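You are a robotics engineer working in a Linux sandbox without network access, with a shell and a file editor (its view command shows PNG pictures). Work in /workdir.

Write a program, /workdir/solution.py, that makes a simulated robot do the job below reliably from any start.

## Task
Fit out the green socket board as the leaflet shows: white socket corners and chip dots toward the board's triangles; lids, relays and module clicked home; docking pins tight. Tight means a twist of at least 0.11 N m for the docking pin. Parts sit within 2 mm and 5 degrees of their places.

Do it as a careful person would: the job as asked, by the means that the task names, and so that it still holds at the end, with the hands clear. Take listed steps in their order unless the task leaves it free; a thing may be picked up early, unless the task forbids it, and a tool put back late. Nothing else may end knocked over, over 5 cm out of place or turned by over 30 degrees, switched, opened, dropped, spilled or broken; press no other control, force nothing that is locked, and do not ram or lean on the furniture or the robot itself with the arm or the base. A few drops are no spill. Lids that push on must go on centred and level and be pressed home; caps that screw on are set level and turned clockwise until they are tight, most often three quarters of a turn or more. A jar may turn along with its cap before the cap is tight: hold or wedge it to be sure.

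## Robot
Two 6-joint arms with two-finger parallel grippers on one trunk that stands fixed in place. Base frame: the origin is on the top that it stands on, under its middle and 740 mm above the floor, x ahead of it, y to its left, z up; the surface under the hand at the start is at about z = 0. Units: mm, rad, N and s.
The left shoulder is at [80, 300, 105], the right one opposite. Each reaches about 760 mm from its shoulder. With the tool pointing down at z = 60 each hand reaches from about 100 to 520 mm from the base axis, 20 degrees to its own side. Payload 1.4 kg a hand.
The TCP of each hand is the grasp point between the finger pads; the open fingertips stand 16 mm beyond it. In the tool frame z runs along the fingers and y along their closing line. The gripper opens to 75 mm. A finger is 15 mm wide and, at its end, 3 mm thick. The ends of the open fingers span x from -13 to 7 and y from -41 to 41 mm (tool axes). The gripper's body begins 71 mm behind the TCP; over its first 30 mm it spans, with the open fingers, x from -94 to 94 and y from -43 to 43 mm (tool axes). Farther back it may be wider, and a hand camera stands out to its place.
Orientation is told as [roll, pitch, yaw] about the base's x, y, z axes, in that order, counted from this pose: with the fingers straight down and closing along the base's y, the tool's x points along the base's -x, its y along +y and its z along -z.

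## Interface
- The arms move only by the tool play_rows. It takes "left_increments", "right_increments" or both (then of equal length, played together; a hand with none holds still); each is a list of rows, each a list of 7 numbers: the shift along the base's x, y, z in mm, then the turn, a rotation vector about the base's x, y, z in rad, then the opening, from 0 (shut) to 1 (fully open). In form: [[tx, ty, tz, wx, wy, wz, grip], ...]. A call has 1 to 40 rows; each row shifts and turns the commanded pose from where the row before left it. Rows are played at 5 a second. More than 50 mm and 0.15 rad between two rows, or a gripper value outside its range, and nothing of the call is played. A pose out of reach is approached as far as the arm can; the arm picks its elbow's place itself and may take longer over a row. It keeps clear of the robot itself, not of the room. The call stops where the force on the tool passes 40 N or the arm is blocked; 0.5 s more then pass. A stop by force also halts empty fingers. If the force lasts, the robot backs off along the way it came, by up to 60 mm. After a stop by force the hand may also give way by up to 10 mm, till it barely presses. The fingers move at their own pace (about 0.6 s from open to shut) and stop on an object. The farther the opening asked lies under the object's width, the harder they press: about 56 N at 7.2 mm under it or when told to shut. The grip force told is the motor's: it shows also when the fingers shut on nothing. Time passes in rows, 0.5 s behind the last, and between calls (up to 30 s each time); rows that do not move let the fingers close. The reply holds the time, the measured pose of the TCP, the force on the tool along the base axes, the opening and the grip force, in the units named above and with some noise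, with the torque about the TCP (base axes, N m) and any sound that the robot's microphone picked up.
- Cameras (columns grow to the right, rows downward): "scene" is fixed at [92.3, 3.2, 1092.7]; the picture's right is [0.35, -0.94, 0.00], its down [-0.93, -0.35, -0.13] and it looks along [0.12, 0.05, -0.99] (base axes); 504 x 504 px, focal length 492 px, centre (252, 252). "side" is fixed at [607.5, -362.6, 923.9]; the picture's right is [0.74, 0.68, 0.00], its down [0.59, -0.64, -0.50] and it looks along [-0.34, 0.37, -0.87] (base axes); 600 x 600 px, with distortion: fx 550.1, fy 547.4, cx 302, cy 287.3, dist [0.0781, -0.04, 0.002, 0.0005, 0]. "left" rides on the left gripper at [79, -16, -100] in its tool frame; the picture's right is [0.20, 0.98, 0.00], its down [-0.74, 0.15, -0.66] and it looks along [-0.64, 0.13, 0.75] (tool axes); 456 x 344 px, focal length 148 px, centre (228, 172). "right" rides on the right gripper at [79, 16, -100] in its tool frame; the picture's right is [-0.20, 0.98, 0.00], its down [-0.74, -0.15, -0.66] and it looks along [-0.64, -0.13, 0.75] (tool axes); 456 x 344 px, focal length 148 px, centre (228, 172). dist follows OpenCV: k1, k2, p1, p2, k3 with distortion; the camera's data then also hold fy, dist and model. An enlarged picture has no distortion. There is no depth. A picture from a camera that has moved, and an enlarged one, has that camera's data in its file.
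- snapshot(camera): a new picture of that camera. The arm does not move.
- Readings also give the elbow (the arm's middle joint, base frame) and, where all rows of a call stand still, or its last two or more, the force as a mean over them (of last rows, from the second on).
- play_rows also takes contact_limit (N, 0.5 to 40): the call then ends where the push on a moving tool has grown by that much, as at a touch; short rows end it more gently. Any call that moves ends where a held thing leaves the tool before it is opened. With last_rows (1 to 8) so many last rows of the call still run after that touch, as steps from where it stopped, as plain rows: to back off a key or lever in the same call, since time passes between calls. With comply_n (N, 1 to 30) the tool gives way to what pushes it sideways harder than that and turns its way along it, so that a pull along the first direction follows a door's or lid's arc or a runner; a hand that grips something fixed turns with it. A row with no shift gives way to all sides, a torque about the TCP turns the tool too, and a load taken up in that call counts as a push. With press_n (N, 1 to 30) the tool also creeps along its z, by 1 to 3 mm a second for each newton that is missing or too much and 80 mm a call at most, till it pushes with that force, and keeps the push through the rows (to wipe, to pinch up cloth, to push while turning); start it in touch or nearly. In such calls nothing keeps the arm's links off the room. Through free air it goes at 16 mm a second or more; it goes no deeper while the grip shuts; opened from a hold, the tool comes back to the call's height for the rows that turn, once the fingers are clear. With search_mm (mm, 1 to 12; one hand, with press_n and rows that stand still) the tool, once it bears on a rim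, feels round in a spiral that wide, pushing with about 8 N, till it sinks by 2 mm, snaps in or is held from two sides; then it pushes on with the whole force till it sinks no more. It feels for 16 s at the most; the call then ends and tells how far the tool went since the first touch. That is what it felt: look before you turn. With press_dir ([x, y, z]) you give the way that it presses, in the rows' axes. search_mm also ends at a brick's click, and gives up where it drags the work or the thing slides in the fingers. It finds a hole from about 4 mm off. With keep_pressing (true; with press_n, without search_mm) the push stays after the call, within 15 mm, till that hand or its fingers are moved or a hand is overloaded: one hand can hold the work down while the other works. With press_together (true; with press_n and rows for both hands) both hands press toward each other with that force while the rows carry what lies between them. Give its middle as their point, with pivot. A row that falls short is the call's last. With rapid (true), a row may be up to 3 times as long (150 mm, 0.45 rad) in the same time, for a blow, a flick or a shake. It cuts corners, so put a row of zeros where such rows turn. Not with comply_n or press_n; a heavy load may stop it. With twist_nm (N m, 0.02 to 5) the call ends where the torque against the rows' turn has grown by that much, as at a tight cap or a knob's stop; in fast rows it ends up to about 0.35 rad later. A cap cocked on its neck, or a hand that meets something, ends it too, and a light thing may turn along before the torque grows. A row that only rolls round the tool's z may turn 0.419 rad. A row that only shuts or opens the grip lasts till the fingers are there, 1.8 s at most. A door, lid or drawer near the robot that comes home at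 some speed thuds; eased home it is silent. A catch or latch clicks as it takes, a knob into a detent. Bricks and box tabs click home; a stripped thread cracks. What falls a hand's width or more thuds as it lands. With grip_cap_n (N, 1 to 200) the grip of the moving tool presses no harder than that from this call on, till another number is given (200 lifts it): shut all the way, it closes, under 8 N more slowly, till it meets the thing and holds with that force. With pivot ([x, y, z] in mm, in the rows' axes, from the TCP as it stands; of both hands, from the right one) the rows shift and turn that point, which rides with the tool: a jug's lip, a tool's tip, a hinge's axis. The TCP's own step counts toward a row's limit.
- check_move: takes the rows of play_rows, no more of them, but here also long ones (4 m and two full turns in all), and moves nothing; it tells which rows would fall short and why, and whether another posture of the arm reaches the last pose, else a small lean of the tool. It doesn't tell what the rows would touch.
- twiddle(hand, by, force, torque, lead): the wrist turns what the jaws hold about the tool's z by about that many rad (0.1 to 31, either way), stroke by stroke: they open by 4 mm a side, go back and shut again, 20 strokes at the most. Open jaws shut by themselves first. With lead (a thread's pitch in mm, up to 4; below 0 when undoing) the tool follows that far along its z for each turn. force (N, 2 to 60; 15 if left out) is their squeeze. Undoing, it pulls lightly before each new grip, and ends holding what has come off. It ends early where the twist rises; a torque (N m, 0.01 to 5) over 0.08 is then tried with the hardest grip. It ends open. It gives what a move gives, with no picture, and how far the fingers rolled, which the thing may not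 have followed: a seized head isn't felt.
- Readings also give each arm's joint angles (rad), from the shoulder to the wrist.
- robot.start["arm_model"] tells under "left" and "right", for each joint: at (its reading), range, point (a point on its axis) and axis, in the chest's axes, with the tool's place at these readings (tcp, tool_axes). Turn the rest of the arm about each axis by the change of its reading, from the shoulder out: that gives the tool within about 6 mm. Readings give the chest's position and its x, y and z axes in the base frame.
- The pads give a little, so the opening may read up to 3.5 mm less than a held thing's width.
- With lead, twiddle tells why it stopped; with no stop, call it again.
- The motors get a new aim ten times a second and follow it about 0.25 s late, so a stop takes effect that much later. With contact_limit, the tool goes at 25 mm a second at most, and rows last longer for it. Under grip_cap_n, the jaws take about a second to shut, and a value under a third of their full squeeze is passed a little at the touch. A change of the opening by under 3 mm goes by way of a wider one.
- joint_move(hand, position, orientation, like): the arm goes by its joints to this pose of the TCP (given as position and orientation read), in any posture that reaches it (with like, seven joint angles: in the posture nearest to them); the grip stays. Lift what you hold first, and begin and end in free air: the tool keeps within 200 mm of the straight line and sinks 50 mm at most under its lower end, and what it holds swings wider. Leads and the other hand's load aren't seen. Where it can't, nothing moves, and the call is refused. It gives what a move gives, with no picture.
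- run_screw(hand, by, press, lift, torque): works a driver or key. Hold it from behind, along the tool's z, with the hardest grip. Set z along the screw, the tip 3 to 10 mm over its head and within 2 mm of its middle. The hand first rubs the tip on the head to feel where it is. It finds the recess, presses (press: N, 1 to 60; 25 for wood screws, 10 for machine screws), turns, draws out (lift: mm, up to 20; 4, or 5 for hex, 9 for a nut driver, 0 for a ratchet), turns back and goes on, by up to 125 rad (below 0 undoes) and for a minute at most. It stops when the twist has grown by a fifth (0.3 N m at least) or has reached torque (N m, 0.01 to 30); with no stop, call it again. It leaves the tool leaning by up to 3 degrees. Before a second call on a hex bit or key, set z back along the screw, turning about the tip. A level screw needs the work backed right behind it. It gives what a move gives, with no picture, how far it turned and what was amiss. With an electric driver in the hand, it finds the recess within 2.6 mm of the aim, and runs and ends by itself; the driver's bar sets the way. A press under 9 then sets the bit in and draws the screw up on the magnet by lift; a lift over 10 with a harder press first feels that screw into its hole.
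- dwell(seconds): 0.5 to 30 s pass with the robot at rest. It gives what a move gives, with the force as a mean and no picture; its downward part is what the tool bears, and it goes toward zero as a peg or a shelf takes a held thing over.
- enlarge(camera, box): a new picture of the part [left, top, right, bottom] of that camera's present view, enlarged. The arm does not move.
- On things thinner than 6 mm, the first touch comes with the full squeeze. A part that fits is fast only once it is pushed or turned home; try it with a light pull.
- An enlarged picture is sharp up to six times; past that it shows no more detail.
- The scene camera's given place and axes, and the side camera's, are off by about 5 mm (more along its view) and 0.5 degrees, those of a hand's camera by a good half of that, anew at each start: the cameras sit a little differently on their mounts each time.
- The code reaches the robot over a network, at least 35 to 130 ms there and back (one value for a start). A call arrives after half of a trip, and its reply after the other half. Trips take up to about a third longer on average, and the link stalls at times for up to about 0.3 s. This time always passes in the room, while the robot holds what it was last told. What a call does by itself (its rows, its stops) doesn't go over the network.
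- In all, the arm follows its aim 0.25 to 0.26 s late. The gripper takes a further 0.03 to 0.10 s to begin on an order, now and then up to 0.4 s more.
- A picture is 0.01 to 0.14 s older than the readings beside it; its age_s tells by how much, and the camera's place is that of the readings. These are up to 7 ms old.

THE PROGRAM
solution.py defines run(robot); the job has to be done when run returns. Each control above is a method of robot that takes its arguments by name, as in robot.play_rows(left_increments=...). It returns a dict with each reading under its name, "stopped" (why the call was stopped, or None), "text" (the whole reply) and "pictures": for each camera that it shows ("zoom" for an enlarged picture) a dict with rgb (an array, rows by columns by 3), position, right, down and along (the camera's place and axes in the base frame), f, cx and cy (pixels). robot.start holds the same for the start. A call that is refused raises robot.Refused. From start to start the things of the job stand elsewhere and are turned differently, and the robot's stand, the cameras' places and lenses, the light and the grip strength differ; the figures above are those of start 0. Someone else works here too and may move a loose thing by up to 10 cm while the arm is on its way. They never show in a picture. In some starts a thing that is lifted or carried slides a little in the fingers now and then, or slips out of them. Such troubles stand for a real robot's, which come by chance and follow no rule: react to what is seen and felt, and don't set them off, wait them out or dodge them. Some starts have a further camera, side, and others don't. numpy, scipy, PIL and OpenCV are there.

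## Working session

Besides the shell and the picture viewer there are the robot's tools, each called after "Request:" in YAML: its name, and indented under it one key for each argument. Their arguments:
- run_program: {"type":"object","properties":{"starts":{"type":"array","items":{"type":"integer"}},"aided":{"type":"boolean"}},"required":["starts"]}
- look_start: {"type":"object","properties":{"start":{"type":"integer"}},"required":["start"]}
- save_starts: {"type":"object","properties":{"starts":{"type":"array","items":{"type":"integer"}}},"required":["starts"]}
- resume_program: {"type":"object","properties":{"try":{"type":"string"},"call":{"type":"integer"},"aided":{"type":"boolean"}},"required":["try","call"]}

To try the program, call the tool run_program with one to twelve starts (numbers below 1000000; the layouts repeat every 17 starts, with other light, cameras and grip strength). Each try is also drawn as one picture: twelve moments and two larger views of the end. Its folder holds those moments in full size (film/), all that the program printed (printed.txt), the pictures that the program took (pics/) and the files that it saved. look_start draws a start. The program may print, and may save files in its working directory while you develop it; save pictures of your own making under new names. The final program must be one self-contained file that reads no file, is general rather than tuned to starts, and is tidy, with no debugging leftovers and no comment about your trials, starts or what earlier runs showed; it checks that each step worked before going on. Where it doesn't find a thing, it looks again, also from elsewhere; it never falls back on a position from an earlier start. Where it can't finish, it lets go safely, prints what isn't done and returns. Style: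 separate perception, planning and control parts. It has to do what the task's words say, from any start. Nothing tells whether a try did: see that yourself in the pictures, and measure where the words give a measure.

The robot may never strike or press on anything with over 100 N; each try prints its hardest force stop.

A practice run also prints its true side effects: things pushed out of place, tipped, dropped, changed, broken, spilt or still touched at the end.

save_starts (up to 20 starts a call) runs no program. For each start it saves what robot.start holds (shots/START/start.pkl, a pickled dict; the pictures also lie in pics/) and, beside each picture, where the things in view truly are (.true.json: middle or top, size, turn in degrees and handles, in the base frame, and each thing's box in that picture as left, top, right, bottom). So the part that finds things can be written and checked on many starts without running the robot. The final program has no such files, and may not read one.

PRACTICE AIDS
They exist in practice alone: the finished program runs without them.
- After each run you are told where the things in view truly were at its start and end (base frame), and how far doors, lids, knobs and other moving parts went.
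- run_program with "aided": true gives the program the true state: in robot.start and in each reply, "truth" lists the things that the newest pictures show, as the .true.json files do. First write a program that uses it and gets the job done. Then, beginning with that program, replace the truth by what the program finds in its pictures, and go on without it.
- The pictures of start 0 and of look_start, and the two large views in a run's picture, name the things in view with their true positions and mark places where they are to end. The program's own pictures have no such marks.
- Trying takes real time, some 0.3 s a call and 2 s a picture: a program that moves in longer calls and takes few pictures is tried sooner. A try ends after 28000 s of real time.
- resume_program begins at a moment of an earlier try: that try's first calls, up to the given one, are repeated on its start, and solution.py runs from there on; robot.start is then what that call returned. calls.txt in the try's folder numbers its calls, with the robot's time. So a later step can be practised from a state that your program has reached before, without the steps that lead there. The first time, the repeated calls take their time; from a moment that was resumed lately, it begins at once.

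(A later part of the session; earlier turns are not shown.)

Request:
run_program:
  starts: [0]
  aided: true

```text
start 0: the program ran to its end; ended at 1 s after 15 calls; force stops 0; side effects: none; picture: runs/002_start0/film.png
truly, at the start (base frame, mm): test socket middle [490.0, 48.0, 8.0], turned 68.0 degrees; set-up chip middle [305.0, -132.0, 23.0], turned -180.0 degrees; heat sink middle [498.0, 192.0, 14.0], turned -33.0 degrees; test socket middle [321.0, 342.0, 8.0], turned -106.0 degrees; set-up chip middle [305.0, -204.0, 23.0], turned -90.0 degrees; heat sink middle [534.0, 399.0, 14.0], turned -66.0 degrees; socket lid middle [200.0, 9.0, 9.0], turned 153.0 degrees; docking pin middle [141.0, 128.0, 26.0], turned -175.0 degrees; socket lid middle [457.0, 368.0, 9.0], turned -122.0 degrees; docking pin middle [177.0, -191.0, 26.0], turned 22.0 degrees; plug-in relay middle [483.0, -130.0, 16.0], turned 135.0 degrees; plug-in relay middle [562.0, -244.0, 16.0], turned 65.0 degrees; plug-in relay middle [500.0, -44.0, 16.0], turned -81.0 degrees; plug-in relay middle [277.0, -61.0, 11.0], turned 100.0 degrees; memory module middle [498.0, -205.0, 6.0], turned 94.0 degrees; relay and chip board middle [365.0, -168.0, 11.0], turned -90.0 degrees
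truly, at the end (base frame, mm): test socket middle [490.0, 48.0, 8.0], turned 68.0 degrees; set-up chip middle [305.0, -132.0, 23.0], turned -180.0 degrees; heat sink middle [498.0, 192.0, 14.0], turned -33.0 degrees; test socket middle [321.0, 342.0, 8.0], turned -106.0 degrees; set-up chip middle [305.0, -204.0, 23.0], turned -90.0 degrees; heat sink middle [534.0, 399.0, 14.0], turned -66.0 degrees; socket lid middle [200.0, 9.0, 9.0], turned 153.0 degrees; docking pin middle [141.0, 128.0, 26.0], turned -175.0 degrees; socket lid middle [457.0, 368.0, 9.0], turned -122.0 degrees; docking pin middle [177.0, -191.0, 26.0], turned 22.0 degrees; plug-in relay middle [483.0, -130.0, 16.0], turned 135.0 degrees; plug-in relay middle [562.0, -244.0, 16.0], turned 65.0 degrees; plug-in relay middle [500.0, -44.0, 16.0], turned -81.0 degrees; plug-in relay middle [277.0, -61.0, 11.0], turned 100.0 degrees; memory module middle [498.0, -205.0, 6.0], turned 94.0 degrees; relay and chip board middle [365.0, -168.0, 11.0], turned -90.0 degrees
248,  0.0471, -0.9911]), 'f': 2155.5, 'cx': -254.2, 'cy': 337.5, 'age_s': 0.095, 'rgb': (504, 504, 3)}
4.20 times; it has an f, cx and cy of its own {'position': array([  92.3,    3.2, 1092.7]), 'right': array([ 0.3533, -0.9355,  0.    ]), 'down': array([-0.9271, -0.3502, -0.1334]), 'along': array([ 0.1248,  0.0471, -0.9911]), 'f': 2065.7, 'cx': 29.4, 'cy': 123.9, 'age_s': 0.071, 'rgb': (504, 504, 3)}
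5.04 times; it has an f, cx and cy of its own {'position': array([  92.3,    3.2, 1092.7]), 'right': array([ 0.3533, -0.9355,  0.    ]), 'down': array([-0.9271, -0.3502, -0.1334]), 'along': array([ 0.1248,  0.0471, -0.9911]), 'f': 2478.8, 'cx': 161.3, 'cy': 816.5, 'age_s': 0.095, 'rgb': (504, 504, 3)}
4.20 times; it has an f, cx and cy of its own {'position': array([  92.3,    3.2, 1092.7]), 'right': array([ 0.3533, -0.9355,  0.    ]), 'down': array([-0.9271, -0.3502, -0.1334]), 'along': array([ 0.1248,  0.0471, -0.9911]), 'f': 2065.7, 'cx': -285.6, 'cy': 596.4, 'age_s': 0.071, 'rgb': (504, 504, 3)}
2.09 times; it has an f, cx and cy of its own {'position': array([ 607.5, -362.6,  923.9]), 'right': array([0.7364, 0.6766, 0.    ]), 'down': array([ 0.5866, -0.6385, -0.4982]), 'along': array([-0.337 ,  0.3668, -0.8671]), 'f': 1152.3, 'cx': -48.5, 'cy': 57.3, 'age_s': 0.105, 'rgb': (600, 600, 3)}
4.27 times; it has an f, cx and cy of its own {'position': array([ 607.5, -362.6,  923.9]), 'right': array([0.7364, 0.6766, 0.    ]), 'down': array([ 0.5866, -0.6385, -0.4982]), 'along': array([-0.337 ,  0.3668, -0.8671]), 'f': 2351.2, 'cx': 53.2, 'cy': 203.0, 'age_s': 0.072, 'rgb': (600, 600, 3)}
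3.99 times; it has an f, cx and cy of its own {'position': array([ 607.5, -362.6,  923.9]), 'right': array([0.7364, 0.6766, 0.    ]), 'down': array([ 0.5866, -0.6385, -0.4982]), 'along': array([-0.337 ,  0.3668, -0.8671]), 'f': 2193.0, 'cx': 307.8, 'cy': 389.2, 'age_s': 0.095, 'rgb': (600, 600, 3)}
2.46 times; it has an f, cx and cy of its own {'position': array([319.6, 282.5, 232.1]), 'right': array([-0.2046,  0.9788, -0.0025]), 'down': array([0.7372, 0.1558, 0.6574]), 'along': array([ 0.6439,  0.1326, -0.7535]), 'f': 363.2, 'cx': 560.2, 'cy': 422.6, 'age_s': 0.036, 'rgb': (344, 456, 3)}
3.44 times; it has an f, cx and cy of its own {'position': array([319.6, 282.5, 232.1]), 'right': array([-0.2046,  0.9788, -0.0025]), 'down': array([0.7372, 0.1558, 0.6574]), 'along': array([ 0.6439,  0.1326, -0.7535]), 'f': 508.5, 'cx': 49.1, 'cy': 557.3, 'age_s': 0.05, 'rgb': (344, 456, 3)}
```

```bash
cd /workdir; ls runs/002_start0 runs/002_start0/pics; cat runs/002_start0/calls.txt | head; python3 -c "
from PIL import Image
import glob
fs=sorted(glob.glob('runs/002_start0/pics/*zoom*.png'))
print(fs)
ims=[Image.open(f) for f in fs]
def sheet(ims,name,n=3,s=504):
    W=Image.new('RGB',(s*n,s*((len(ims)+n-1)//n)))
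    for j,i in enumerate(ims): W.paste(i,((j%n)*s,(j//n)*s))
    W.save(name)
sheet(ims[1:5],'/tmp/a.png',2)
sheet(ims[5:10],'/tmp/b.png',3)
sheet(ims[10:],'/tmp/c.png',3,600)
"
```

```text
runs/002_start0:
calls.txt
film
film.png
pics
printed.txt
solution.py

runs/002_start0/pics:
000_left.json
000_left.png
000_right.json
000_right.png
000_scene.json
000_scene.png
000_side.json
000_side.png
001_zoom.json
001_zoom.png
002_zoom.json
002_zoom.png
003_zoom.json
003_zoom.png
004_zoom.json
004_zoom.png
005_zoom.json
005_zoom.png
006_zoom.json
006_zoom.png
007_zoom.json
007_zoom.png
008_zoom.json
008_zoom.png
009_zoom.json
009_zoom.png
010_zoom.json
010_zoom.png
011_zoom.json
011_zoom.png
012_zoom.json
012_zoom.png
013_zoom.json
013_zoom.png
014_zoom.json
014_zoom.png
015_zoom.json
015_zoom.png
1 0.1 s enlarge
2 0.2 s enlarge
3 0.3 s enlarge
4 0.3 s enlarge
5 0.5 s enlarge
6 0.6 s enlarge
7 0.7 s enlarge
8 0.8 s enlarge
9 0.9 s enlarge
10 1.0 s enlarge
['runs/002_start0/pics/001_zoom.png', 'runs/002_start0/pics/002_zoom.png', 'runs/002_start0/pics/003_zoom.png', 'runs/002_start0/pics/004_zoom.png', 'runs/002_start0/pics/005_zoom.png', 'runs/002_start0/pics/006_zoom.png', 'runs/002_start0/pics/007_zoom.png', 'runs/002_start0/pics/008_zoom.png', 'runs/002_start0/pics/009_zoom.png', 'runs/002_start0/pics/010_zoom.png', 'runs/002_start0/pics/011_zoom.png', 'runs/002_start0/pics/012_zoom.png', 'runs/002_start0/pics/013_zoom.png', 'runs/002_start0/pics/014_zoom.png', 'runs/002_start0/pics/015_zoom.png']
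```

View /tmp/a.png

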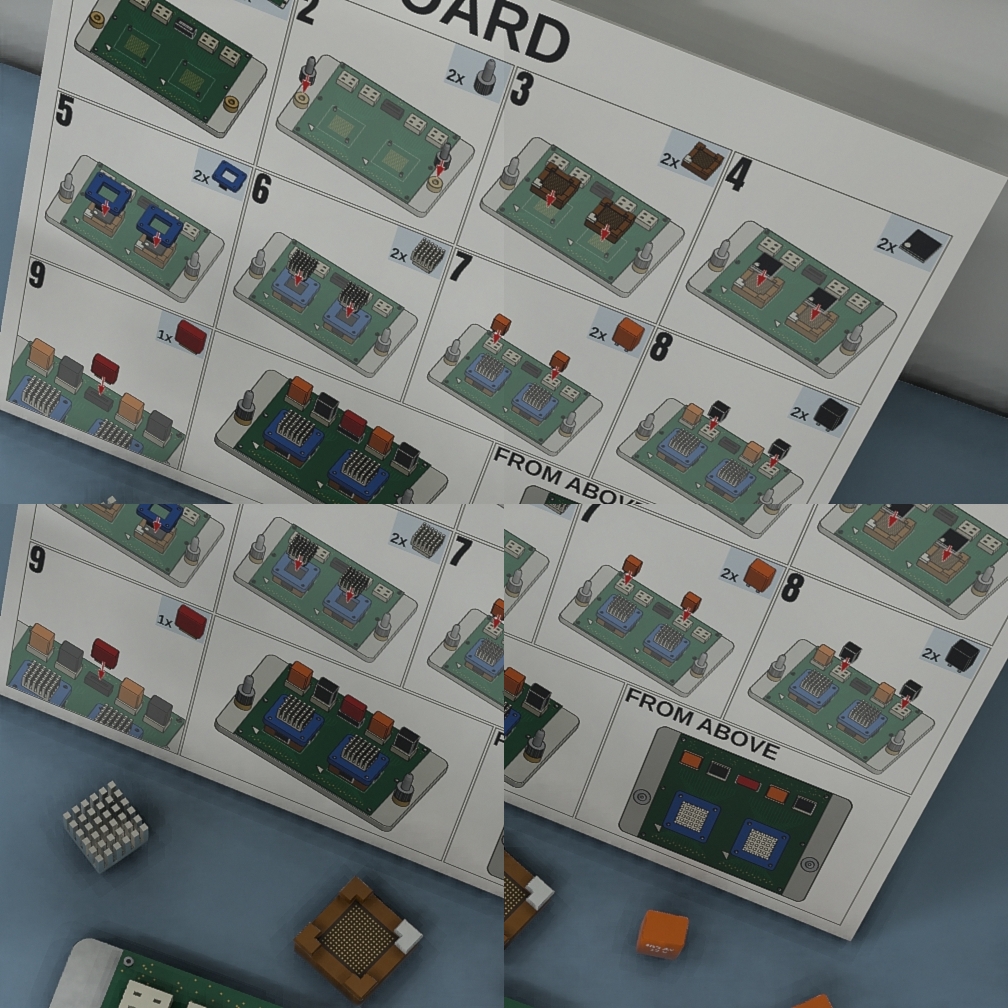

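View /tmp/b.png

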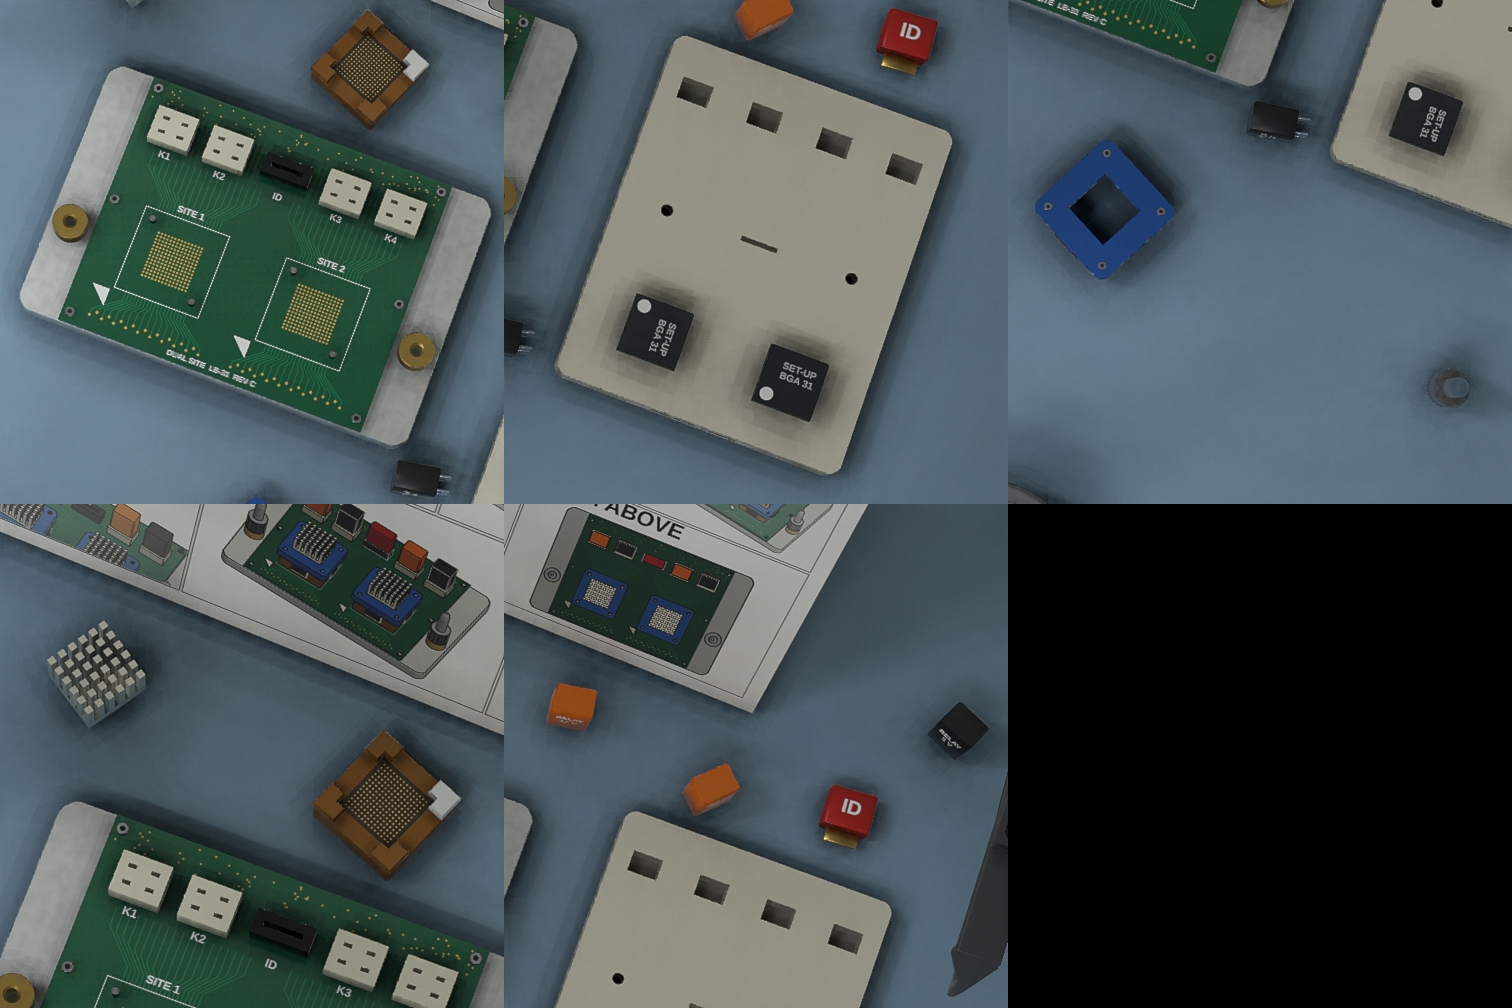

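View /tmp/c.png

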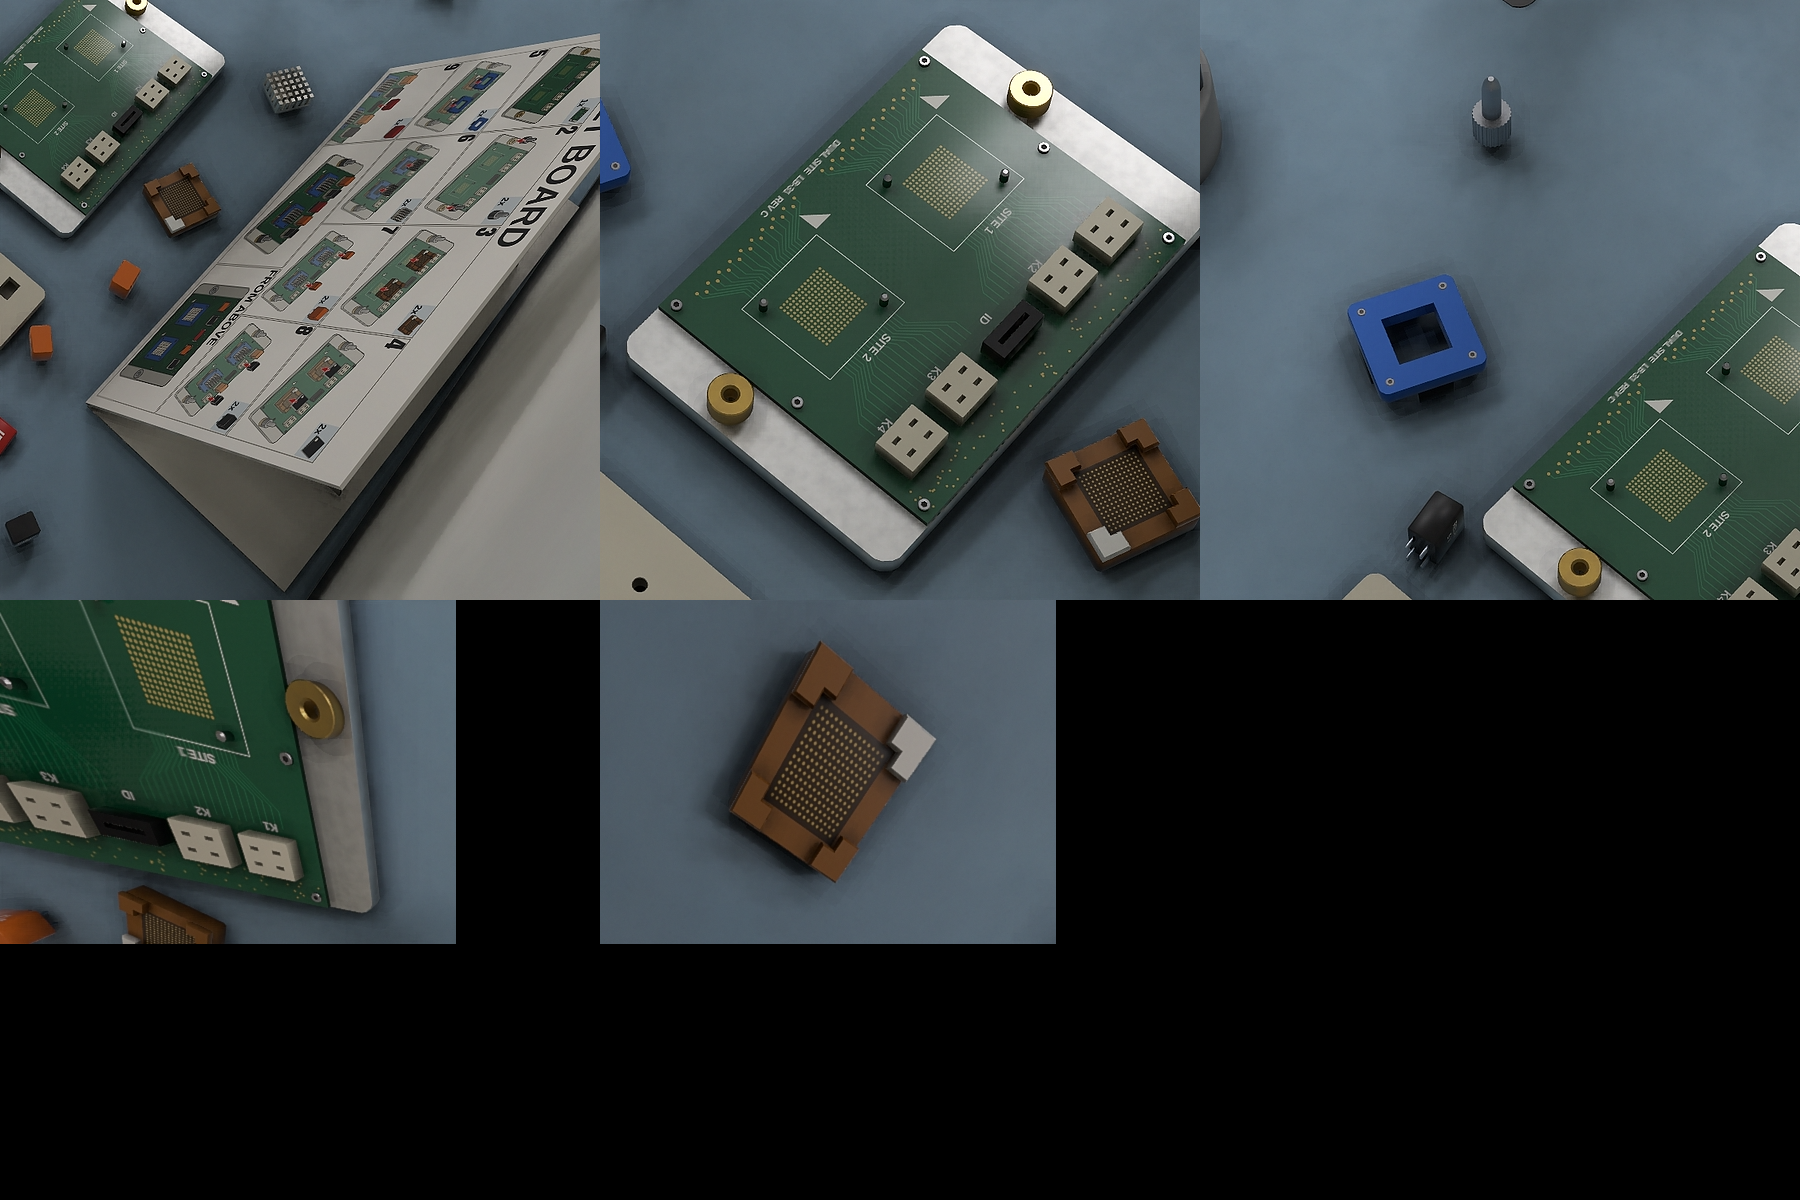

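```bash
cd /workdir
cat > solution.py <<'EOF'
import numpy as np, time, pickle, os, sys
def run(robot):
    print(os.getcwd(), sys.version, os.cpu_count(), [k for k in dir(robot) if not k.startswith('_')])
    def play(rows,**k):
        t=time.time()
        r=robot.play_rows(left_increments=rows,**k)
        print('%.2f'%(time.time()-t), r['t'], r['left_position'], r['left_orientation'], r['left_contact_force'], r['stopped'], list(r.get('pictures',{})))
        return r
    r=play([[-2,-25,0,0,0,0,1]]*10)
    print(r['text'])
    print(r.keys())
    t=time.time(); r=robot.snapshot(camera='left'); print(time.time()-t, r['text'], r.keys())
    t=time.time(); r=robot.enlarge(camera='left',box=[100,0,356,193]); print(time.time()-t, r['text'], r.keys())
    for i in range(3): play([[0,0,0,0,0,0,1]])
    for ax in range(3):
        for s in (1,-1):
            print('axis',ax,s)
            for i in range(8):
                row=[0,0,0,0,0,0,1]; row[ax]=s*1.0
                play([row])
    t=time.time();r=robot.dwell(seconds=1); print(time.time()-t,r['text'])
    t=time.time();r=robot.check_move(left_increments=[[200,-200,0,0,0,0,1]]); print(time.time()-t,r)
EOF
```

```text
(no output)
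```

Request:
run_program:
  starts: [0]

```text
start 0: the program ran to its end; ended at 45 s after 56 calls; force stops 0; side effects: none; picture: runs/003_start0/film.png
truly, at the start (base frame, mm): test socket middle [490.0, 48.0, 8.0], turned 68.0 degrees; set-up chip middle [305.0, -132.0, 23.0], turned -180.0 degrees; heat sink middle [498.0, 192.0, 14.0], turned -33.0 degrees; test socket middle [321.0, 342.0, 8.0], turned -106.0 degrees; set-up chip middle [305.0, -204.0, 23.0], turned -90.0 degrees; heat sink middle [534.0, 399.0, 14.0], turned -66.0 degrees; socket lid middle [200.0, 9.0, 9.0], turned 153.0 degrees; docking pin middle [141.0, 128.0, 26.0], turned -175.0 degrees; socket lid middle [457.0, 368.0, 9.0], turned -122.0 degrees; docking pin middle [177.0, -191.0, 26.0], turned 22.0 degrees; plug-in relay middle [483.0, -130.0, 16.0], turned 135.0 degrees; plug-in relay middle [562.0, -244.0, 16.0], turned 65.0 degrees; plug-in relay middle [500.0, -44.0, 16.0], turned -81.0 degrees; plug-in relay middle [277.0, -61.0, 11.0], turned 100.0 degrees; memory module middle [498.0, -205.0, 6.0], turned 94.0 degrees; relay and chip board middle [365.0, -168.0, 11.0], turned -90.0 degrees
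truly, at the end (base frame, mm): test socket middle [490.0, 48.0, 8.0], turned 68.0 degrees; set-up chip middle [305.0, -132.0, 23.0], turned -180.0 degrees; heat sink middle [498.0, 192.0, 14.0], turned -33.0 degrees; test socket middle [321.0, 342.0, 8.0], turned -106.0 degrees; set-up chip middle [305.0, -204.0, 23.0], turned -90.0 degrees; heat sink middle [534.0, 399.0, 14.0], turned -66.0 degrees; socket lid middle [200.0, 9.0, 9.0], turned 153.0 degrees; docking pin middle [141.0, 128.0, 26.0], turned -175.0 degrees; socket lid middle [457.0, 368.0, 9.0], turned -122.0 degrees; docking pin middle [177.0, -191.0, 26.0], turned 22.0 degrees; plug-in relay middle [483.0, -130.0, 16.0], turned 135.0 degrees; plug-in relay middle [562.0, -244.0, 16.0], turned 65.0 degrees; plug-in relay middle [500.0, -44.0, 16.0], turned -81.0 degrees; plug-in relay middle [277.0, -61.0, 11.0], turned 100.0 degrees; memory module middle [498.0, -205.0, 6.0], turned 94.0 degrees; socket board middle [365.0, 70.0, 14.0], turned -90.0 degrees
]
axis 2 1
0.49 31.0 [380.4, 81.3, 130.3] [-0.009, -0.01, 0.0] [-2.2, 2.0, -1.4] None []
0.42 31.8 [380.8, 81.5, 132.0] [-0.009, -0.01, 0.002] [-5.5, 4.2, -3.9] None []
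0.44 32.6 [380.3, 81.8, 131.6] [-0.009, -0.009, 0.002] [4.3, -1.6, 1.0] None []
0.57 33.3 [379.8, 81.6, 131.7] [-0.007, -0.009, 0.002] [-0.9, -0.7, -1.9] None []
1.03 34.1 [379.8, 81.6, 131.7] [-0.009, -0.009, 0.002] [0.1, -0.4, -1.1] None []
0.55 34.9 [379.8, 81.6, 131.7] [-0.009, -0.009, 0.002] [0.6, -0.1, -1.7] None []
0.56 35.7 [380.2, 81.9, 132.8] [-0.01, -0.011, 0.003] [9.4, -5.5, 3.4] None []
0.59 36.5 [379.2, 82.3, 133.3] [-0.009, -0.009, 0.002] [-1.0, 0.9, -1.7] None []
axis 2 -1
0.58 37.3 [379.3, 82.4, 133.0] [-0.009, -0.009, 0.002] [2.5, -1.0, 1.3] None []
0.44 38.0 [379.6, 81.8, 133.3] [-0.009, -0.011, 0.002] [-3.4, 2.9, -2.3] None []
0.62 38.9 [379.4, 81.8, 132.6] [-0.009, -0.009, 0.002] [1.8, -1.6, 0.9] None []
1.06 39.6 [379.2, 82.5, 131.0] [-0.007, -0.007, 0.002] [4.2, -1.8, 1.0] None []
0.58 40.4 [379.2, 82.3, 129.9] [-0.007, -0.007, 0.002] [9.6, -4.2, 3.3] None []
0.58 41.2 [378.8, 82.4, 129.1] [-0.007, -0.007, 0.002] [3.5, -2.9, 1.8] None []
0.58 42.0 [379.0, 82.3, 127.6] [-0.009, -0.009, 0.002] [8.5, -4.9, 2.8] None []
0.60 42.8 [378.6, 82.3, 127.1] [-0.007, -0.007, 0.002] [3.8, -1.5, 2.1] None []
0.9947991371154785 t: 44.4
left_position: [378.6, 82.3, 127.1]
left_orientation: [-0.007, -0.007, 0.002]
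left_contact_force: [4.0, -1.4, 1.6]
left_mean force: [3.8, -1.85, 1.53]
left_wrist_torque: [0.01, 0.0, 0.01]
left_width: 74.8
left_gripper_force: 0.1
left_joint angles: [0.539, 0.618, 0.0, 1.004, 1.51, 1.569, 0.541]
left_elbow: [207.4, 207.9, 317.5]
right_position: [397.8, -298.0, 130.8]
right_orientation: [0.002, 0.001, -0.004]
right_contact_force: [-0.6, 0.3, 0.6]
right_mean force: [0.06, 0.0, -0.18]
right_wrist_torque: [-0.02, 0.0, 0.0]
right_width: 74.8
right_gripper_force: 0.0
right_joint angles: [0.003, 0.436, 0.0, 1.269, 1.438, 1.569, 0.007]
right_elbow: [193.5, -299.8, 342.8]
chest position: [0.1, -0.1, 105.0]
chest axes: [[1.0, 0.0, 0.0], [0.0, 1.0, 0.0], [0.0, 0.0, 1.0]]
0.634528636932373 {'stopped': None, 'text': 'left hand would fall short: row 1 (row 1: joint 4 at its end (1 is at the shoulder); short by 272.0 mm and 0.0 rad; no clear posture reaches the last pose from here)', 'left hand would fall short': 'row 1 (row 1: joint 4 at its end (1 is at the shoulder); short by 272.0 mm and 0.0 rad; no clear posture reaches the last pose from here)', 'pictures': {}}
```

```bash
cd /workdir; ls runs; cat runs/003*/printed.txt; ls runs/003*/pics | wc -l
```

```text
002_start0
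003_start0
/workdir/runs/003_start0 3.13.15 (main, Aug  5 2026, 12:25:43) [GCC 15.3.0] 2 ['Refused', 'start']
1.84 2.4 [380.9, 80.8, 130.3] [-0.009, -0.003, 0.0] [-6.4, 3.9, -2.6] None []
t: 2.4
left_position: [380.9, 80.8, 130.3]
left_orientation: [-0.009, -0.003, 0.0]
left_contact_force: [-6.4, 3.9, -2.6]
left_wrist_torque: [-0.05, -0.05, 0.0]
left_width: 74.8
left_gripper_force: 0.1
left_joint angles: [0.539, 0.641, 0.0, 0.956, 1.539, 1.566, 0.539]
left_elbow: [208.9, 209.4, 317.9]
left hand out of reach, approached as far as the arm can: row 9 (row 9: joint 4 at its end (1 is at the shoulder); short by 8.0 mm and 0.0 rad)
right_position: [397.8, -298.0, 130.8]
right_orientation: [0.002, 0.001, -0.004]
right_contact_force: [0.1, -0.3, 0.1]
right_wrist_torque: [-0.01, -0.03, -0.01]
right_width: 74.8
right_gripper_force: 0.1
right_joint angles: [0.003, 0.436, 0.0, 1.269, 1.438, 1.569, 0.007]
right_elbow: [193.5, -299.8, 342.8]
left joints allow a turn about the tool's z of: [0.175, -1.396]
chest position: [0.1, -0.1, 105.0]
chest axes: [[1.0, 0.0, 0.0], [0.0, 1.0, 0.0], [0.0, 0.0, 1.0]]
dict_keys(['stopped', 'text', 't', 'left_position', 'left_orientation', 'left_contact_force', 'left_wrist_torque', 'left_width', 'left_gripper_force', 'left_joint angles', 'left_elbow', 'left hand out of reach, approached as far as the arm can', 'right_position', 'right_orientation', 'right_contact_force', 'right_wrist_torque', 'right_width', 'right_gripper_force', 'right_joint angles', 'right_elbow', "left joints allow a turn about the tool's z of", 'chest position', 'chest axes', 'pictures'])
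0.70330810546875 taken dict_keys(['stopped', 'text', 'taken', 'pictures'])
0.5448398590087891 1.78 times; it has an f, cx and cy of its own dict_keys(['stopped', 'text', '1.78 times; it has an f, cx and cy of its own', 'pictures'])
0.43 3.3 [380.5, 80.7, 129.6] [-0.007, -0.002, 0.0] [0.5, 0.2, 0.7] None []
0.56 4.1 [380.4, 80.8, 129.6] [-0.007, -0.002, 0.0] [1.1, -1.1, 0.7] None []
0.53 4.9 [380.4, 80.8, 129.6] [-0.007, -0.002, 0.0] [1.2, 0.5, 0.7] None []
axis 0 1
0.54 5.8 [381.3, 81.3, 129.4] [-0.007, -0.002, 0.0] [6.5, -4.0, 2.6] None []
1.13 6.5 [381.5, 81.5, 128.8] [-0.005, -0.003, 0.0] [0.4, -0.3, -0.1] None []
0.57 7.3 [383.0, 80.8, 129.3] [-0.007, -0.007, 0.0] [-5.3, 2.6, -2.5] None []
0.55 8.1 [383.1, 80.7, 129.3] [-0.007, -0.008, 0.0] [-4.3, 2.3, -1.5] None []
0.55 8.9 [383.8, 80.7, 128.9] [-0.007, -0.007, 0.002] [-8.1, 4.4, -4.9] None []
0.60 9.7 [385.1, 80.6, 128.3] [-0.007, -0.008, 0.002] [-5.4, 2.1, -1.1] None []
0.62 10.4 [385.9, 81.7, 128.2] [-0.007, -0.007, 0.004] [-7.8, 4.3, -3.9] None []
0.53 11.2 [386.9, 81.2, 127.7] [-0.008, -0.009, 0.004] [-3.8, 1.6, -1.6] None []
axis 0 -1
1.02 12.0 [386.9, 80.9, 128.2] [-0.009, -0.01, 0.004] [-4.2, 1.8, -2.2] None []
0.55 12.8 [385.8, 81.4, 127.6] [-0.007, -0.007, 0.003] [4.0, -1.7, 1.2] None []
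0.56 13.6 [384.2, 81.6, 128.3] [-0.005, -0.005, 0.002] [-6.3, 3.7, -2.7] None []
0.61 14.5 [383.8, 81.1, 128.1] [-0.005, -0.005, 0.002] [-6.1, 3.4, -3.8] None []
0.56 15.2 [383.2, 81.2, 128.4] [-0.007, -0.005, 0.002] [4.1, -2.2, 1.4] None []
0.46 16.0 [382.4, 81.3, 128.8] [-0.007, -0.005, 0.002] [4.5, -1.8, 1.5] None []
0.55 16.8 [381.4, 81.4, 129.4] [-0.007, -0.005, 0.0] [3.9, -1.7, 1.8] None []
1.02 17.6 [380.1, 82.1, 128.9] [-0.005, -0.005, 0.002] [-2.1, 0.6, -1.2] None []
axis 1 1
0.42 18.4 [380.0, 82.0, 129.5] [-0.007, -0.005, 0.002] [3.9, -2.3, 1.6] None []
0.55 19.2 [380.5, 82.5, 129.3] [-0.007, -0.007, 0.003] [1.3, -0.3, 0.6] None []
0.55 19.9 [380.3, 83.6, 129.4] [-0.005, -0.006, 0.003] [2.0, -1.5, -1.7] None []
0.54 20.7 [380.5, 83.7, 129.2] [-0.005, -0.006, 0.003] [1.8, -1.1, 0.1] None []
0.56 21.5 [380.2, 84.9, 129.1] [-0.005, -0.006, 0.003] [3.6, -2.4, 2.0] None []
0.50 22.3 [380.1, 86.2, 129.4] [-0.005, -0.006, 0.003] [3.3, -2.4, 2.2] None []
1.11 23.1 [379.6, 87.6, 129.5] [-0.007, -0.007, 0.004] [7.8, -5.3, 3.2] None []
0.61 23.9 [380.4, 88.9, 129.4] [-0.007, -0.007, 0.004] [7.0, -4.6, 3.2] None []
axis 1 -1
0.60 24.7 [381.5, 88.0, 130.4] [-0.009, -0.01, 0.003] [-3.8, 1.8, -0.8] None []
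0.51 25.5 [381.0, 86.8, 130.1] [-0.009, -0.01, 0.002] [-1.1, -0.4, 0.8] None []
0.61 26.3 [380.9, 86.0, 130.6] [-0.01, -0.012, 0.002] [4.7, -2.4, 2.7] None []
0.52 27.1 [381.4, 85.1, 129.6] [-0.009, -0.01, 0.002] [-3.3, 1.9, -3.3] None []
0.51 27.8 [380.9, 83.7, 129.8] [-0.009, -0.01, 0.002] [-5.1, 3.8, -3.0] None []
1.03 28.6 [381.2, 83.7, 130.0] [-0.009, -0.01, 0.002] [-3.1, 2.8, -1.7] None []
0.58 29.4 [381.3, 82.5, 130.2] [-0.009, -0.01, 0.002] [-3.1, 2.3, -2.4] None []
0.44 30.2 [380.9, 81.4, 129.5] [-0.009, -0.01, 0.002] [-3.6, 2.3, -2.3] None []
axis 2 1
0.49 31.0 [380.4, 81.3, 130.3] [-0.009, -0.01, 0.0] [-2.2, 2.0, -1.4] None []
0.42 31.8 [380.8, 81.5, 132.0] [-0.009, -0.01, 0.002] [-5.5, 4.2, -3.9] None []
0.44 32.6 [380.3, 81.8, 131.6] [-0.009, -0.009, 0.002] [4.3, -1.6, 1.0] None []
0.57 33.3 [379.8, 81.6, 131.7] [-0.007, -0.009, 0.002] [-0.9, -0.7, -1.9] None []
1.03 34.1 [379.8, 81.6, 131.7] [-0.009, -0.009, 0.002] [0.1, -0.4, -1.1] None []
0.55 34.9 [379.8, 81.6, 131.7] [-0.009, -0.009, 0.002] [0.6, -0.1, -1.7] None []
0.56 35.7 [380.2, 81.9, 132.8] [-0.01, -0.011, 0.003] [9.4, -5.5, 3.4] None []
0.59 36.5 [379.2, 82.3, 133.3] [-0.009, -0.009, 0.002] [-1.0, 0.9, -1.7] None []
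axis 2 -1
0.58 37.3 [379.3, 82.4, 133.0] [-0.009, -0.009, 0.002] [2.5, -1.0, 1.3] None []
0.44 38.0 [379.6, 81.8, 133.3] [-0.009, -0.011, 0.002] [-3.4, 2.9, -2.3] None []
0.62 38.9 [379.4, 81.8, 132.6] [-0.009, -0.009, 0.002] [1.8, -1.6, 0.9] None []
1.06 39.6 [379.2, 82.5, 131.0] [-0.007, -0.007, 0.002] [4.2, -1.8, 1.0] None []
0.58 40.4 [379.2, 82.3, 129.9] [-0.007, -0.007, 0.002] [9.6, -4.2, 3.3] None []
0.58 41.2 [378.8, 82.4, 129.1] [-0.007, -0.007, 0.002] [3.5, -2.9, 1.8] None []
0.58 42.0 [379.0, 82.3, 127.6] [-0.009, -0.009, 0.002] [8.5, -4.9, 2.8] None []
0.60 42.8 [378.6, 82.3, 127.1] [-0.007, -0.007, 0.002] [3.8, -1.5, 2.1] None []
0.9947991371154785 t: 44.4
left_position: [378.6, 82.3, 127.1]
left_orientation: [-0.007, -0.007, 0.002]
left_contact_force: [4.0, -1.4, 1.6]
left_mean force: [3.8, -1.85, 1.53]
left_wrist_torque: [0.01, 0.0, 0.01]
left_width: 74.8
left_gripper_force: 0.1
left_joint angles: [0.539, 0.618, 0.0, 1.004, 1.51, 1.569, 0.541]
left_elbow: [207.4, 207.9, 317.5]
right_position: [397.8, -298.0, 130.8]
right_orientation: [0.002, 0.001, -0.004]
right_contact_force: [-0.6, 0.3, 0.6]
right_mean force: [0.06, 0.0, -0.18]
right_wrist_torque: [-0.02, 0.0, 0.0]
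right_width: 74.8
right_gripper_force: 0.0
right_joint angles: [0.003, 0.436, 0.0, 1.269, 1.438, 1.569, 0.007]
right_elbow: [193.5, -299.8, 342.8]
chest position: [0.1, -0.1, 105.0]
chest axes: [[1.0, 0.0, 0.0], [0.0, 1.0, 0.0], [0.0, 0.0, 1.0]]
0.634528636932373 {'stopped': None, 'text': 'left hand would fall short: row 1 (row 1: joint 4 at its end (1 is at the shoulder); short by 272.0 mm and 0.0 rad; no clear posture reaches the last pose from here)', 'left hand would fall short': 'row 1 (row 1: joint 4 at its end (1 is at the shoulder); short by 272.0 mm and 0.0 rad; no clear posture reaches the last pose from here)', 'pictures': {}}
12
```

```bash
mkdir -p /workdir/src /workdir/exp; cd /workdir; cat > src/00_head.py <<'EOF'
import itertools
import math
from dataclasses import dataclass, field

import cv2
import numpy as np
from scipy import ndimage
from scipy.spatial import ConvexHull
from scipy.spatial.transform import Rotation
EOF
cat > src/10_geometry.py <<'EOF'


# ======================================================================
# Geometry: poses are 4 x 4 matrices, lengths are mm, angles are rad
# ======================================================================

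EX, EY, EZ = np.eye(3)
DEG = math.pi / 180
TOOL_DOWN = np.diag([-1.0, 1.0, -1.0])


def rotation(vector):
    return cv2.Rodrigues(np.asarray(vector, float))[0]


def rotation_vector(matrix):
    return Rotation.from_matrix(matrix[:3, :3]).as_rotvec()


def pose(position=(0, 0, 0), axes=None):
    result = np.eye(4)
    result[:3, 3] = position
    if axes is not None:
        result[:3, :3] = axes
    return result


def turn(axis, angle):
    return pose(axes=rotation(np.asarray(axis, float) * angle))


def flat_pose(x, y, z, yaw):
    return pose((x, y, z), rotation(EZ * yaw))


def inverse(frame):
    return pose(-frame[:3, :3].T @ frame[:3, 3], frame[:3, :3].T)


def transform(frame, points):
    return np.asarray(points, float) @ frame[:3, :3].T + frame[:3, 3]


def shifted(frame, offset):
    return pose(frame[:3, 3] + offset, frame[:3, :3])


def yaw_of(frame):
    return math.atan2(frame[1, 0] - frame[0, 1], frame[0, 0] + frame[1, 1])


def unit(vector):
    vector = np.asarray(vector, float)
    return vector / np.maximum(np.linalg.norm(vector, axis=-1, keepdims=True), 1e-12)


def wrap(angle, period=2 * math.pi):
    return (angle + period / 2) % period - period / 2


def difference(start, goal):
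    """The shift and the rotation vector, in the common frame, from one pose to another."""
    return goal[:3, 3] - start[:3, 3], rotation_vector(goal[:3, :3] @ start[:3, :3].T)


def gap(start, goal):
    shift, spin = difference(start, goal)
    return np.linalg.norm(shift), np.linalg.norm(spin)


def between(start, goal, share):
    shift, spin = difference(start, goal)
    return pose(start[:3, 3] + share * shift, rotation(share * spin) @ start[:3, :3])


def twist_pose(twist):
    return pose(twist[:3], rotation(twist[3:]))


def pose_twist(frame):
    return np.concatenate([frame[:3, 3], rotation_vector(frame)])


class Kinematics:
    """One arm: a turning base, three parallel joints, a sideways joint and a roll."""

    MOVING = [0, 1, 3, 4, 5, 6]

    def __init__(self, model, chest):
        self.at = np.array(model["at"])[self.MOVING]
        self.limits = np.array(model["range"])[self.MOVING]
        self.points = transform(chest, np.array(model["point"])[self.MOVING])
        self.axes = unit(np.array(model["axis"])[self.MOVING] @ chest[:3, :3].T)
        self.tool = chest @ pose(model["tcp"], Rotation.from_matrix(np.array(model["tool_axes"]).T).as_matrix())
        base, shoulder, elbow, wrist, _, roll = self.points
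        self.base = base[:2]
        self.forward = unit(np.cross(self.axes[1], EZ))
        self.centre = roll + self.axes[5] * ((self.points[4] - roll) @ self.axes[5])
        self.centre_in_tool = transform(inverse(self.tool), self.centre)
        self.shoulder, self.upper, self.fore, self.hand = (
            complex(v @ self.forward, v[2]) for v in
            (shoulder - np.append(self.base, 0), elbow - shoulder, wrist - elbow, self.centre - wrist))

    def chain(self, joints):
        """The tool's pose, and a point on each joint's axis with that axis, at these joint angles."""
        frame, points, axes = np.eye(4), [], []
        for point, axis, angle in zip(self.points, self.axes, joints - self.at):
            points.append(transform(frame, point))
            axes.append(frame[:3, :3] @ axis)
            spin = rotation(axis * angle)
            frame = frame @ pose(point - spin @ point, spin)
        return frame @ self.tool, np.array(points), np.array(axes)

    def solve(self, tool):
        """The joint angles for a tool pose, with the elbow up; None where the arm is too short."""
        centre = transform(tool, self.centre_in_tool)
        offset = centre[:2] - self.base
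        heading = wrap(math.atan2(offset[1], offset[0]) - math.atan2(self.forward[1], self.forward[0]))
        change = rotation(-EZ * heading) @ tool[:3, :3] @ self.tool[:3, :3].T
        frame = np.column_stack([self.forward, self.axes[1], EZ])
        roll_axis = frame.T @ change @ self.axes[5]
        rest = frame.T @ self.axes[5]
        sign = math.copysign(1, rest[2])
        pitch = math.atan2(sign * roll_axis[0], sign * roll_axis[2]) - math.atan2(sign * rest[0], sign * rest[2])
        side = (math.asin(rest[1]) - math.asin(np.clip(roll_axis[1], -1, 1))) * sign * (self.axes[4] @ self.forward)
        left = rotation(-self.axes[4] * side) @ rotation(-self.axes[1] * pitch) @ change
        across = unit(np.cross(self.axes[5], self.forward))
        roll = math.atan2(np.cross(across, left @ across) @ self.axes[5], across @ left @ across)
        wrist = complex(np.hypot(*offset), centre[2]) - self.hand * np.exp(-1j * pitch) - self.shoulder
        cosine = (abs(wrist) ** 2 + abs(self.upper) ** 2 - abs(self.fore) ** 2) / (2 * abs(wrist) * abs(self.upper))
        if abs(cosine) >= 1:
            return None
        upper = wrist / abs(wrist) * abs(self.upper) * np.exp(1j * math.acos(cosine))
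        lift, bend = -np.angle(upper / self.upper), -np.angle((wrist - upper) / self.fore)
        return self.at + np.array([heading * self.axes[0][2], lift, bend - lift, pitch - bend, side, roll])

    def margin(self, tool):
        """How far (rad) the joint nearest to its end stays from it; below zero out of reach."""
        joints = self.solve(tool)
        if joints is None:
            return -1.0
        room = np.minimum(joints - self.limits[:, 0], self.limits[:, 1] - joints)
        room[2] = min(room[2], (joints[2] - 0.45) / 2)
        return room.min()
EOF
cat > build.py <<'EOF'
import sys,glob
parts=[open(f).read() for f in sorted(glob.glob('/workdir/src/*.py'))]
open('/workdir/lib.py','w').write(''.join(parts))
extra=''.join('\n\n'+open(f).read() for f in sys.argv[1:])
open('/workdir/solution.py','w').write(''.join(parts)+extra)
EOF
python3 build.py; python3 - <<'EOF'
import pickle
from lib import *
d=pickle.load(open('shots/0/start.pkl','rb'))
chest=pose(d['chest position'])
for s in('left','right'):
    k=Kinematics(d['arm_model'][s],chest)
    print(k.centre_in_tool,k.shoulder,k.upper,k.fore,k.hand)
    rng=np.random.default_rng(0); e=[]
    for i in range(200):
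        q=k.at+rng.uniform(-1,1,6)*[.8,.5,.4,.6,.8,1.8]
        e.append(np.abs(k.solve(k.chain(q)[0])-q).max())
    print(np.percentile(e,[50,90,100]))
k=Kinematics(d['arm_model']['left'],chest)
T=k.chain(np.array([0.539, 0.618, 1.004, 1.51, 1.569, 0.541]))[0]; print(T.round(3))
for yaw in (0,45,90,115):
  for z in (15,30,45,60,80,100,130,160):
    rs=[r for r in range(0,700,2) if k.margin(pose((60+r,300,z),rotation(EZ*yaw*DEG)@TOOL_DOWN))>0.0]
    print(yaw,z,(rs[0],rs[-1]) if rs else None,end=' | ')
  print()
for i in range(17):
    d=pickle.load(open(f'shots/{i}/start.pkl','rb'));print(d['chest position'],d['arm_model']['left']['point'][0],d['arm_model']['right']['point'][0],end=';')
EOF
```

```text
[-4.39673840e+01  8.49682528e-02 -1.66267339e+02] (20.000239998720005+105j) (111.30110959468486+239.39999999999998j) (250.8019935920769+27.200000000000045j) (0.20080842065532334-74.01112392069513j)
[7.00715614e-05 1.21261903e-04 2.27359658e-04]
[-4.40172762e+01 -5.36751128e-02 -1.66317182e+02] (20.000235598820257+105j) (111.40071568973629+239.39999999999998j) (250.8019892161748+26.700000000000045j) (-0.05087043713313387-74.04504098655127j)
[3.23696292e-05 4.23867951e-05 6.25686543e-05]
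[[-1.00000e+00 -2.00000e-03  7.00000e-03  3.79041e+02]
 [-2.00000e-03  1.00000e+00 -7.00000e-03  8.23540e+01]
 [-7.00000e-03 -7.00000e-03 -1.00000e+00  1.27051e+02]
 [ 0.00000e+00  0.00000e+00  0.00000e+00  1.00000e+00]]
0 15 (0, 466) | 0 30 (0, 460) | 0 45 (0, 452) | 0 60 (2, 444) | 0 80 (18, 430) | 0 100 (34, 412) | 0 130 (70, 376) | 0 160 (122, 324) | 
45 15 (0, 478) | 45 30 (0, 472) | 45 45 (0, 464) | 45 60 (4, 456) | 45 80 (22, 442) | 45 100 (42, 424) | 45 130 (78, 388) | 45 160 (132, 334) | 
90 15 (0, 508) | 90 30 (0, 502) | 90 45 (0, 494) | 90 60 (12, 486) | 90 80 (42, 472) | 90 100 (64, 454) | 90 130 (104, 418) | 90 160 (162, 364) | 
115 15 (0, 528) | 115 30 (0, 522) | 115 45 (0, 514) | 115 60 (42, 504) | 115 80 (64, 490) | 115 100 (86, 472) | 115 130 (124, 438) | 115 160 (180, 384) | 
[0.1, -0.1, 105.0] [60.0, 300.0, -40.9] [60.0, -300.0, -40.9];[-0.0, 0.0, 105.1] [60.0, 300.0, -40.9] [60.0, -300.0, -40.9];[0.1, 0.0, 105.0] [60.0, 300.0, -40.9] [60.0, -300.0, -40.9];[0.1, -0.0, 105.2] [60.0, 300.0, -40.9] [60.0, -300.0, -40.9];[0.1, 0.0, 105.1] [60.0, 300.0, -40.9] [60.0, -300.0, -40.9];[0.0, -0.1, 105.0] [60.0, 300.0, -40.9] [60.0, -300.0, -40.9];[0.2, 0.0, 104.9] [60.0, 300.0, -40.9] [60.0, -300.0, -40.9];[-0.1, 0.1, 105.0] [60.0, 300.0, -40.9] [60.0, -300.0, -40.9];[-0.0, 0.0, 104.8] [60.0, 300.0, -40.9] [60.0, -300.0, -40.9];[-0.1, -0.0, 105.1] [60.0, 300.0, -40.9] [60.0, -300.0, -40.9];[0.1, 0.0, 104.9] [60.0, 300.0, -40.9] [60.0, -300.0, -40.9];[-0.1, -0.1, 105.0] [60.0, 300.0, -40.9] [60.0, -300.0, -40.9];[0.2, -0.1, 105.2] [60.0, 300.0, -40.9] [60.0, -300.0, -40.9];[0.2, -0.1, 105.1] [60.0, 300.0, -40.9] [60.0, -300.0, -40.9];[0.0, -0.0, 105.1] [60.0, 300.0, -40.9] [60.0, -300.0, -40.9];[0.0, 0.1, 104.9] [60.0, 300.0, -40.9] [60.0, -300.0, -40.9];[0.1, 0.0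, 104.9] [60.0, 300.0, -40.9] [60.0, -300.0, -40.9];
```

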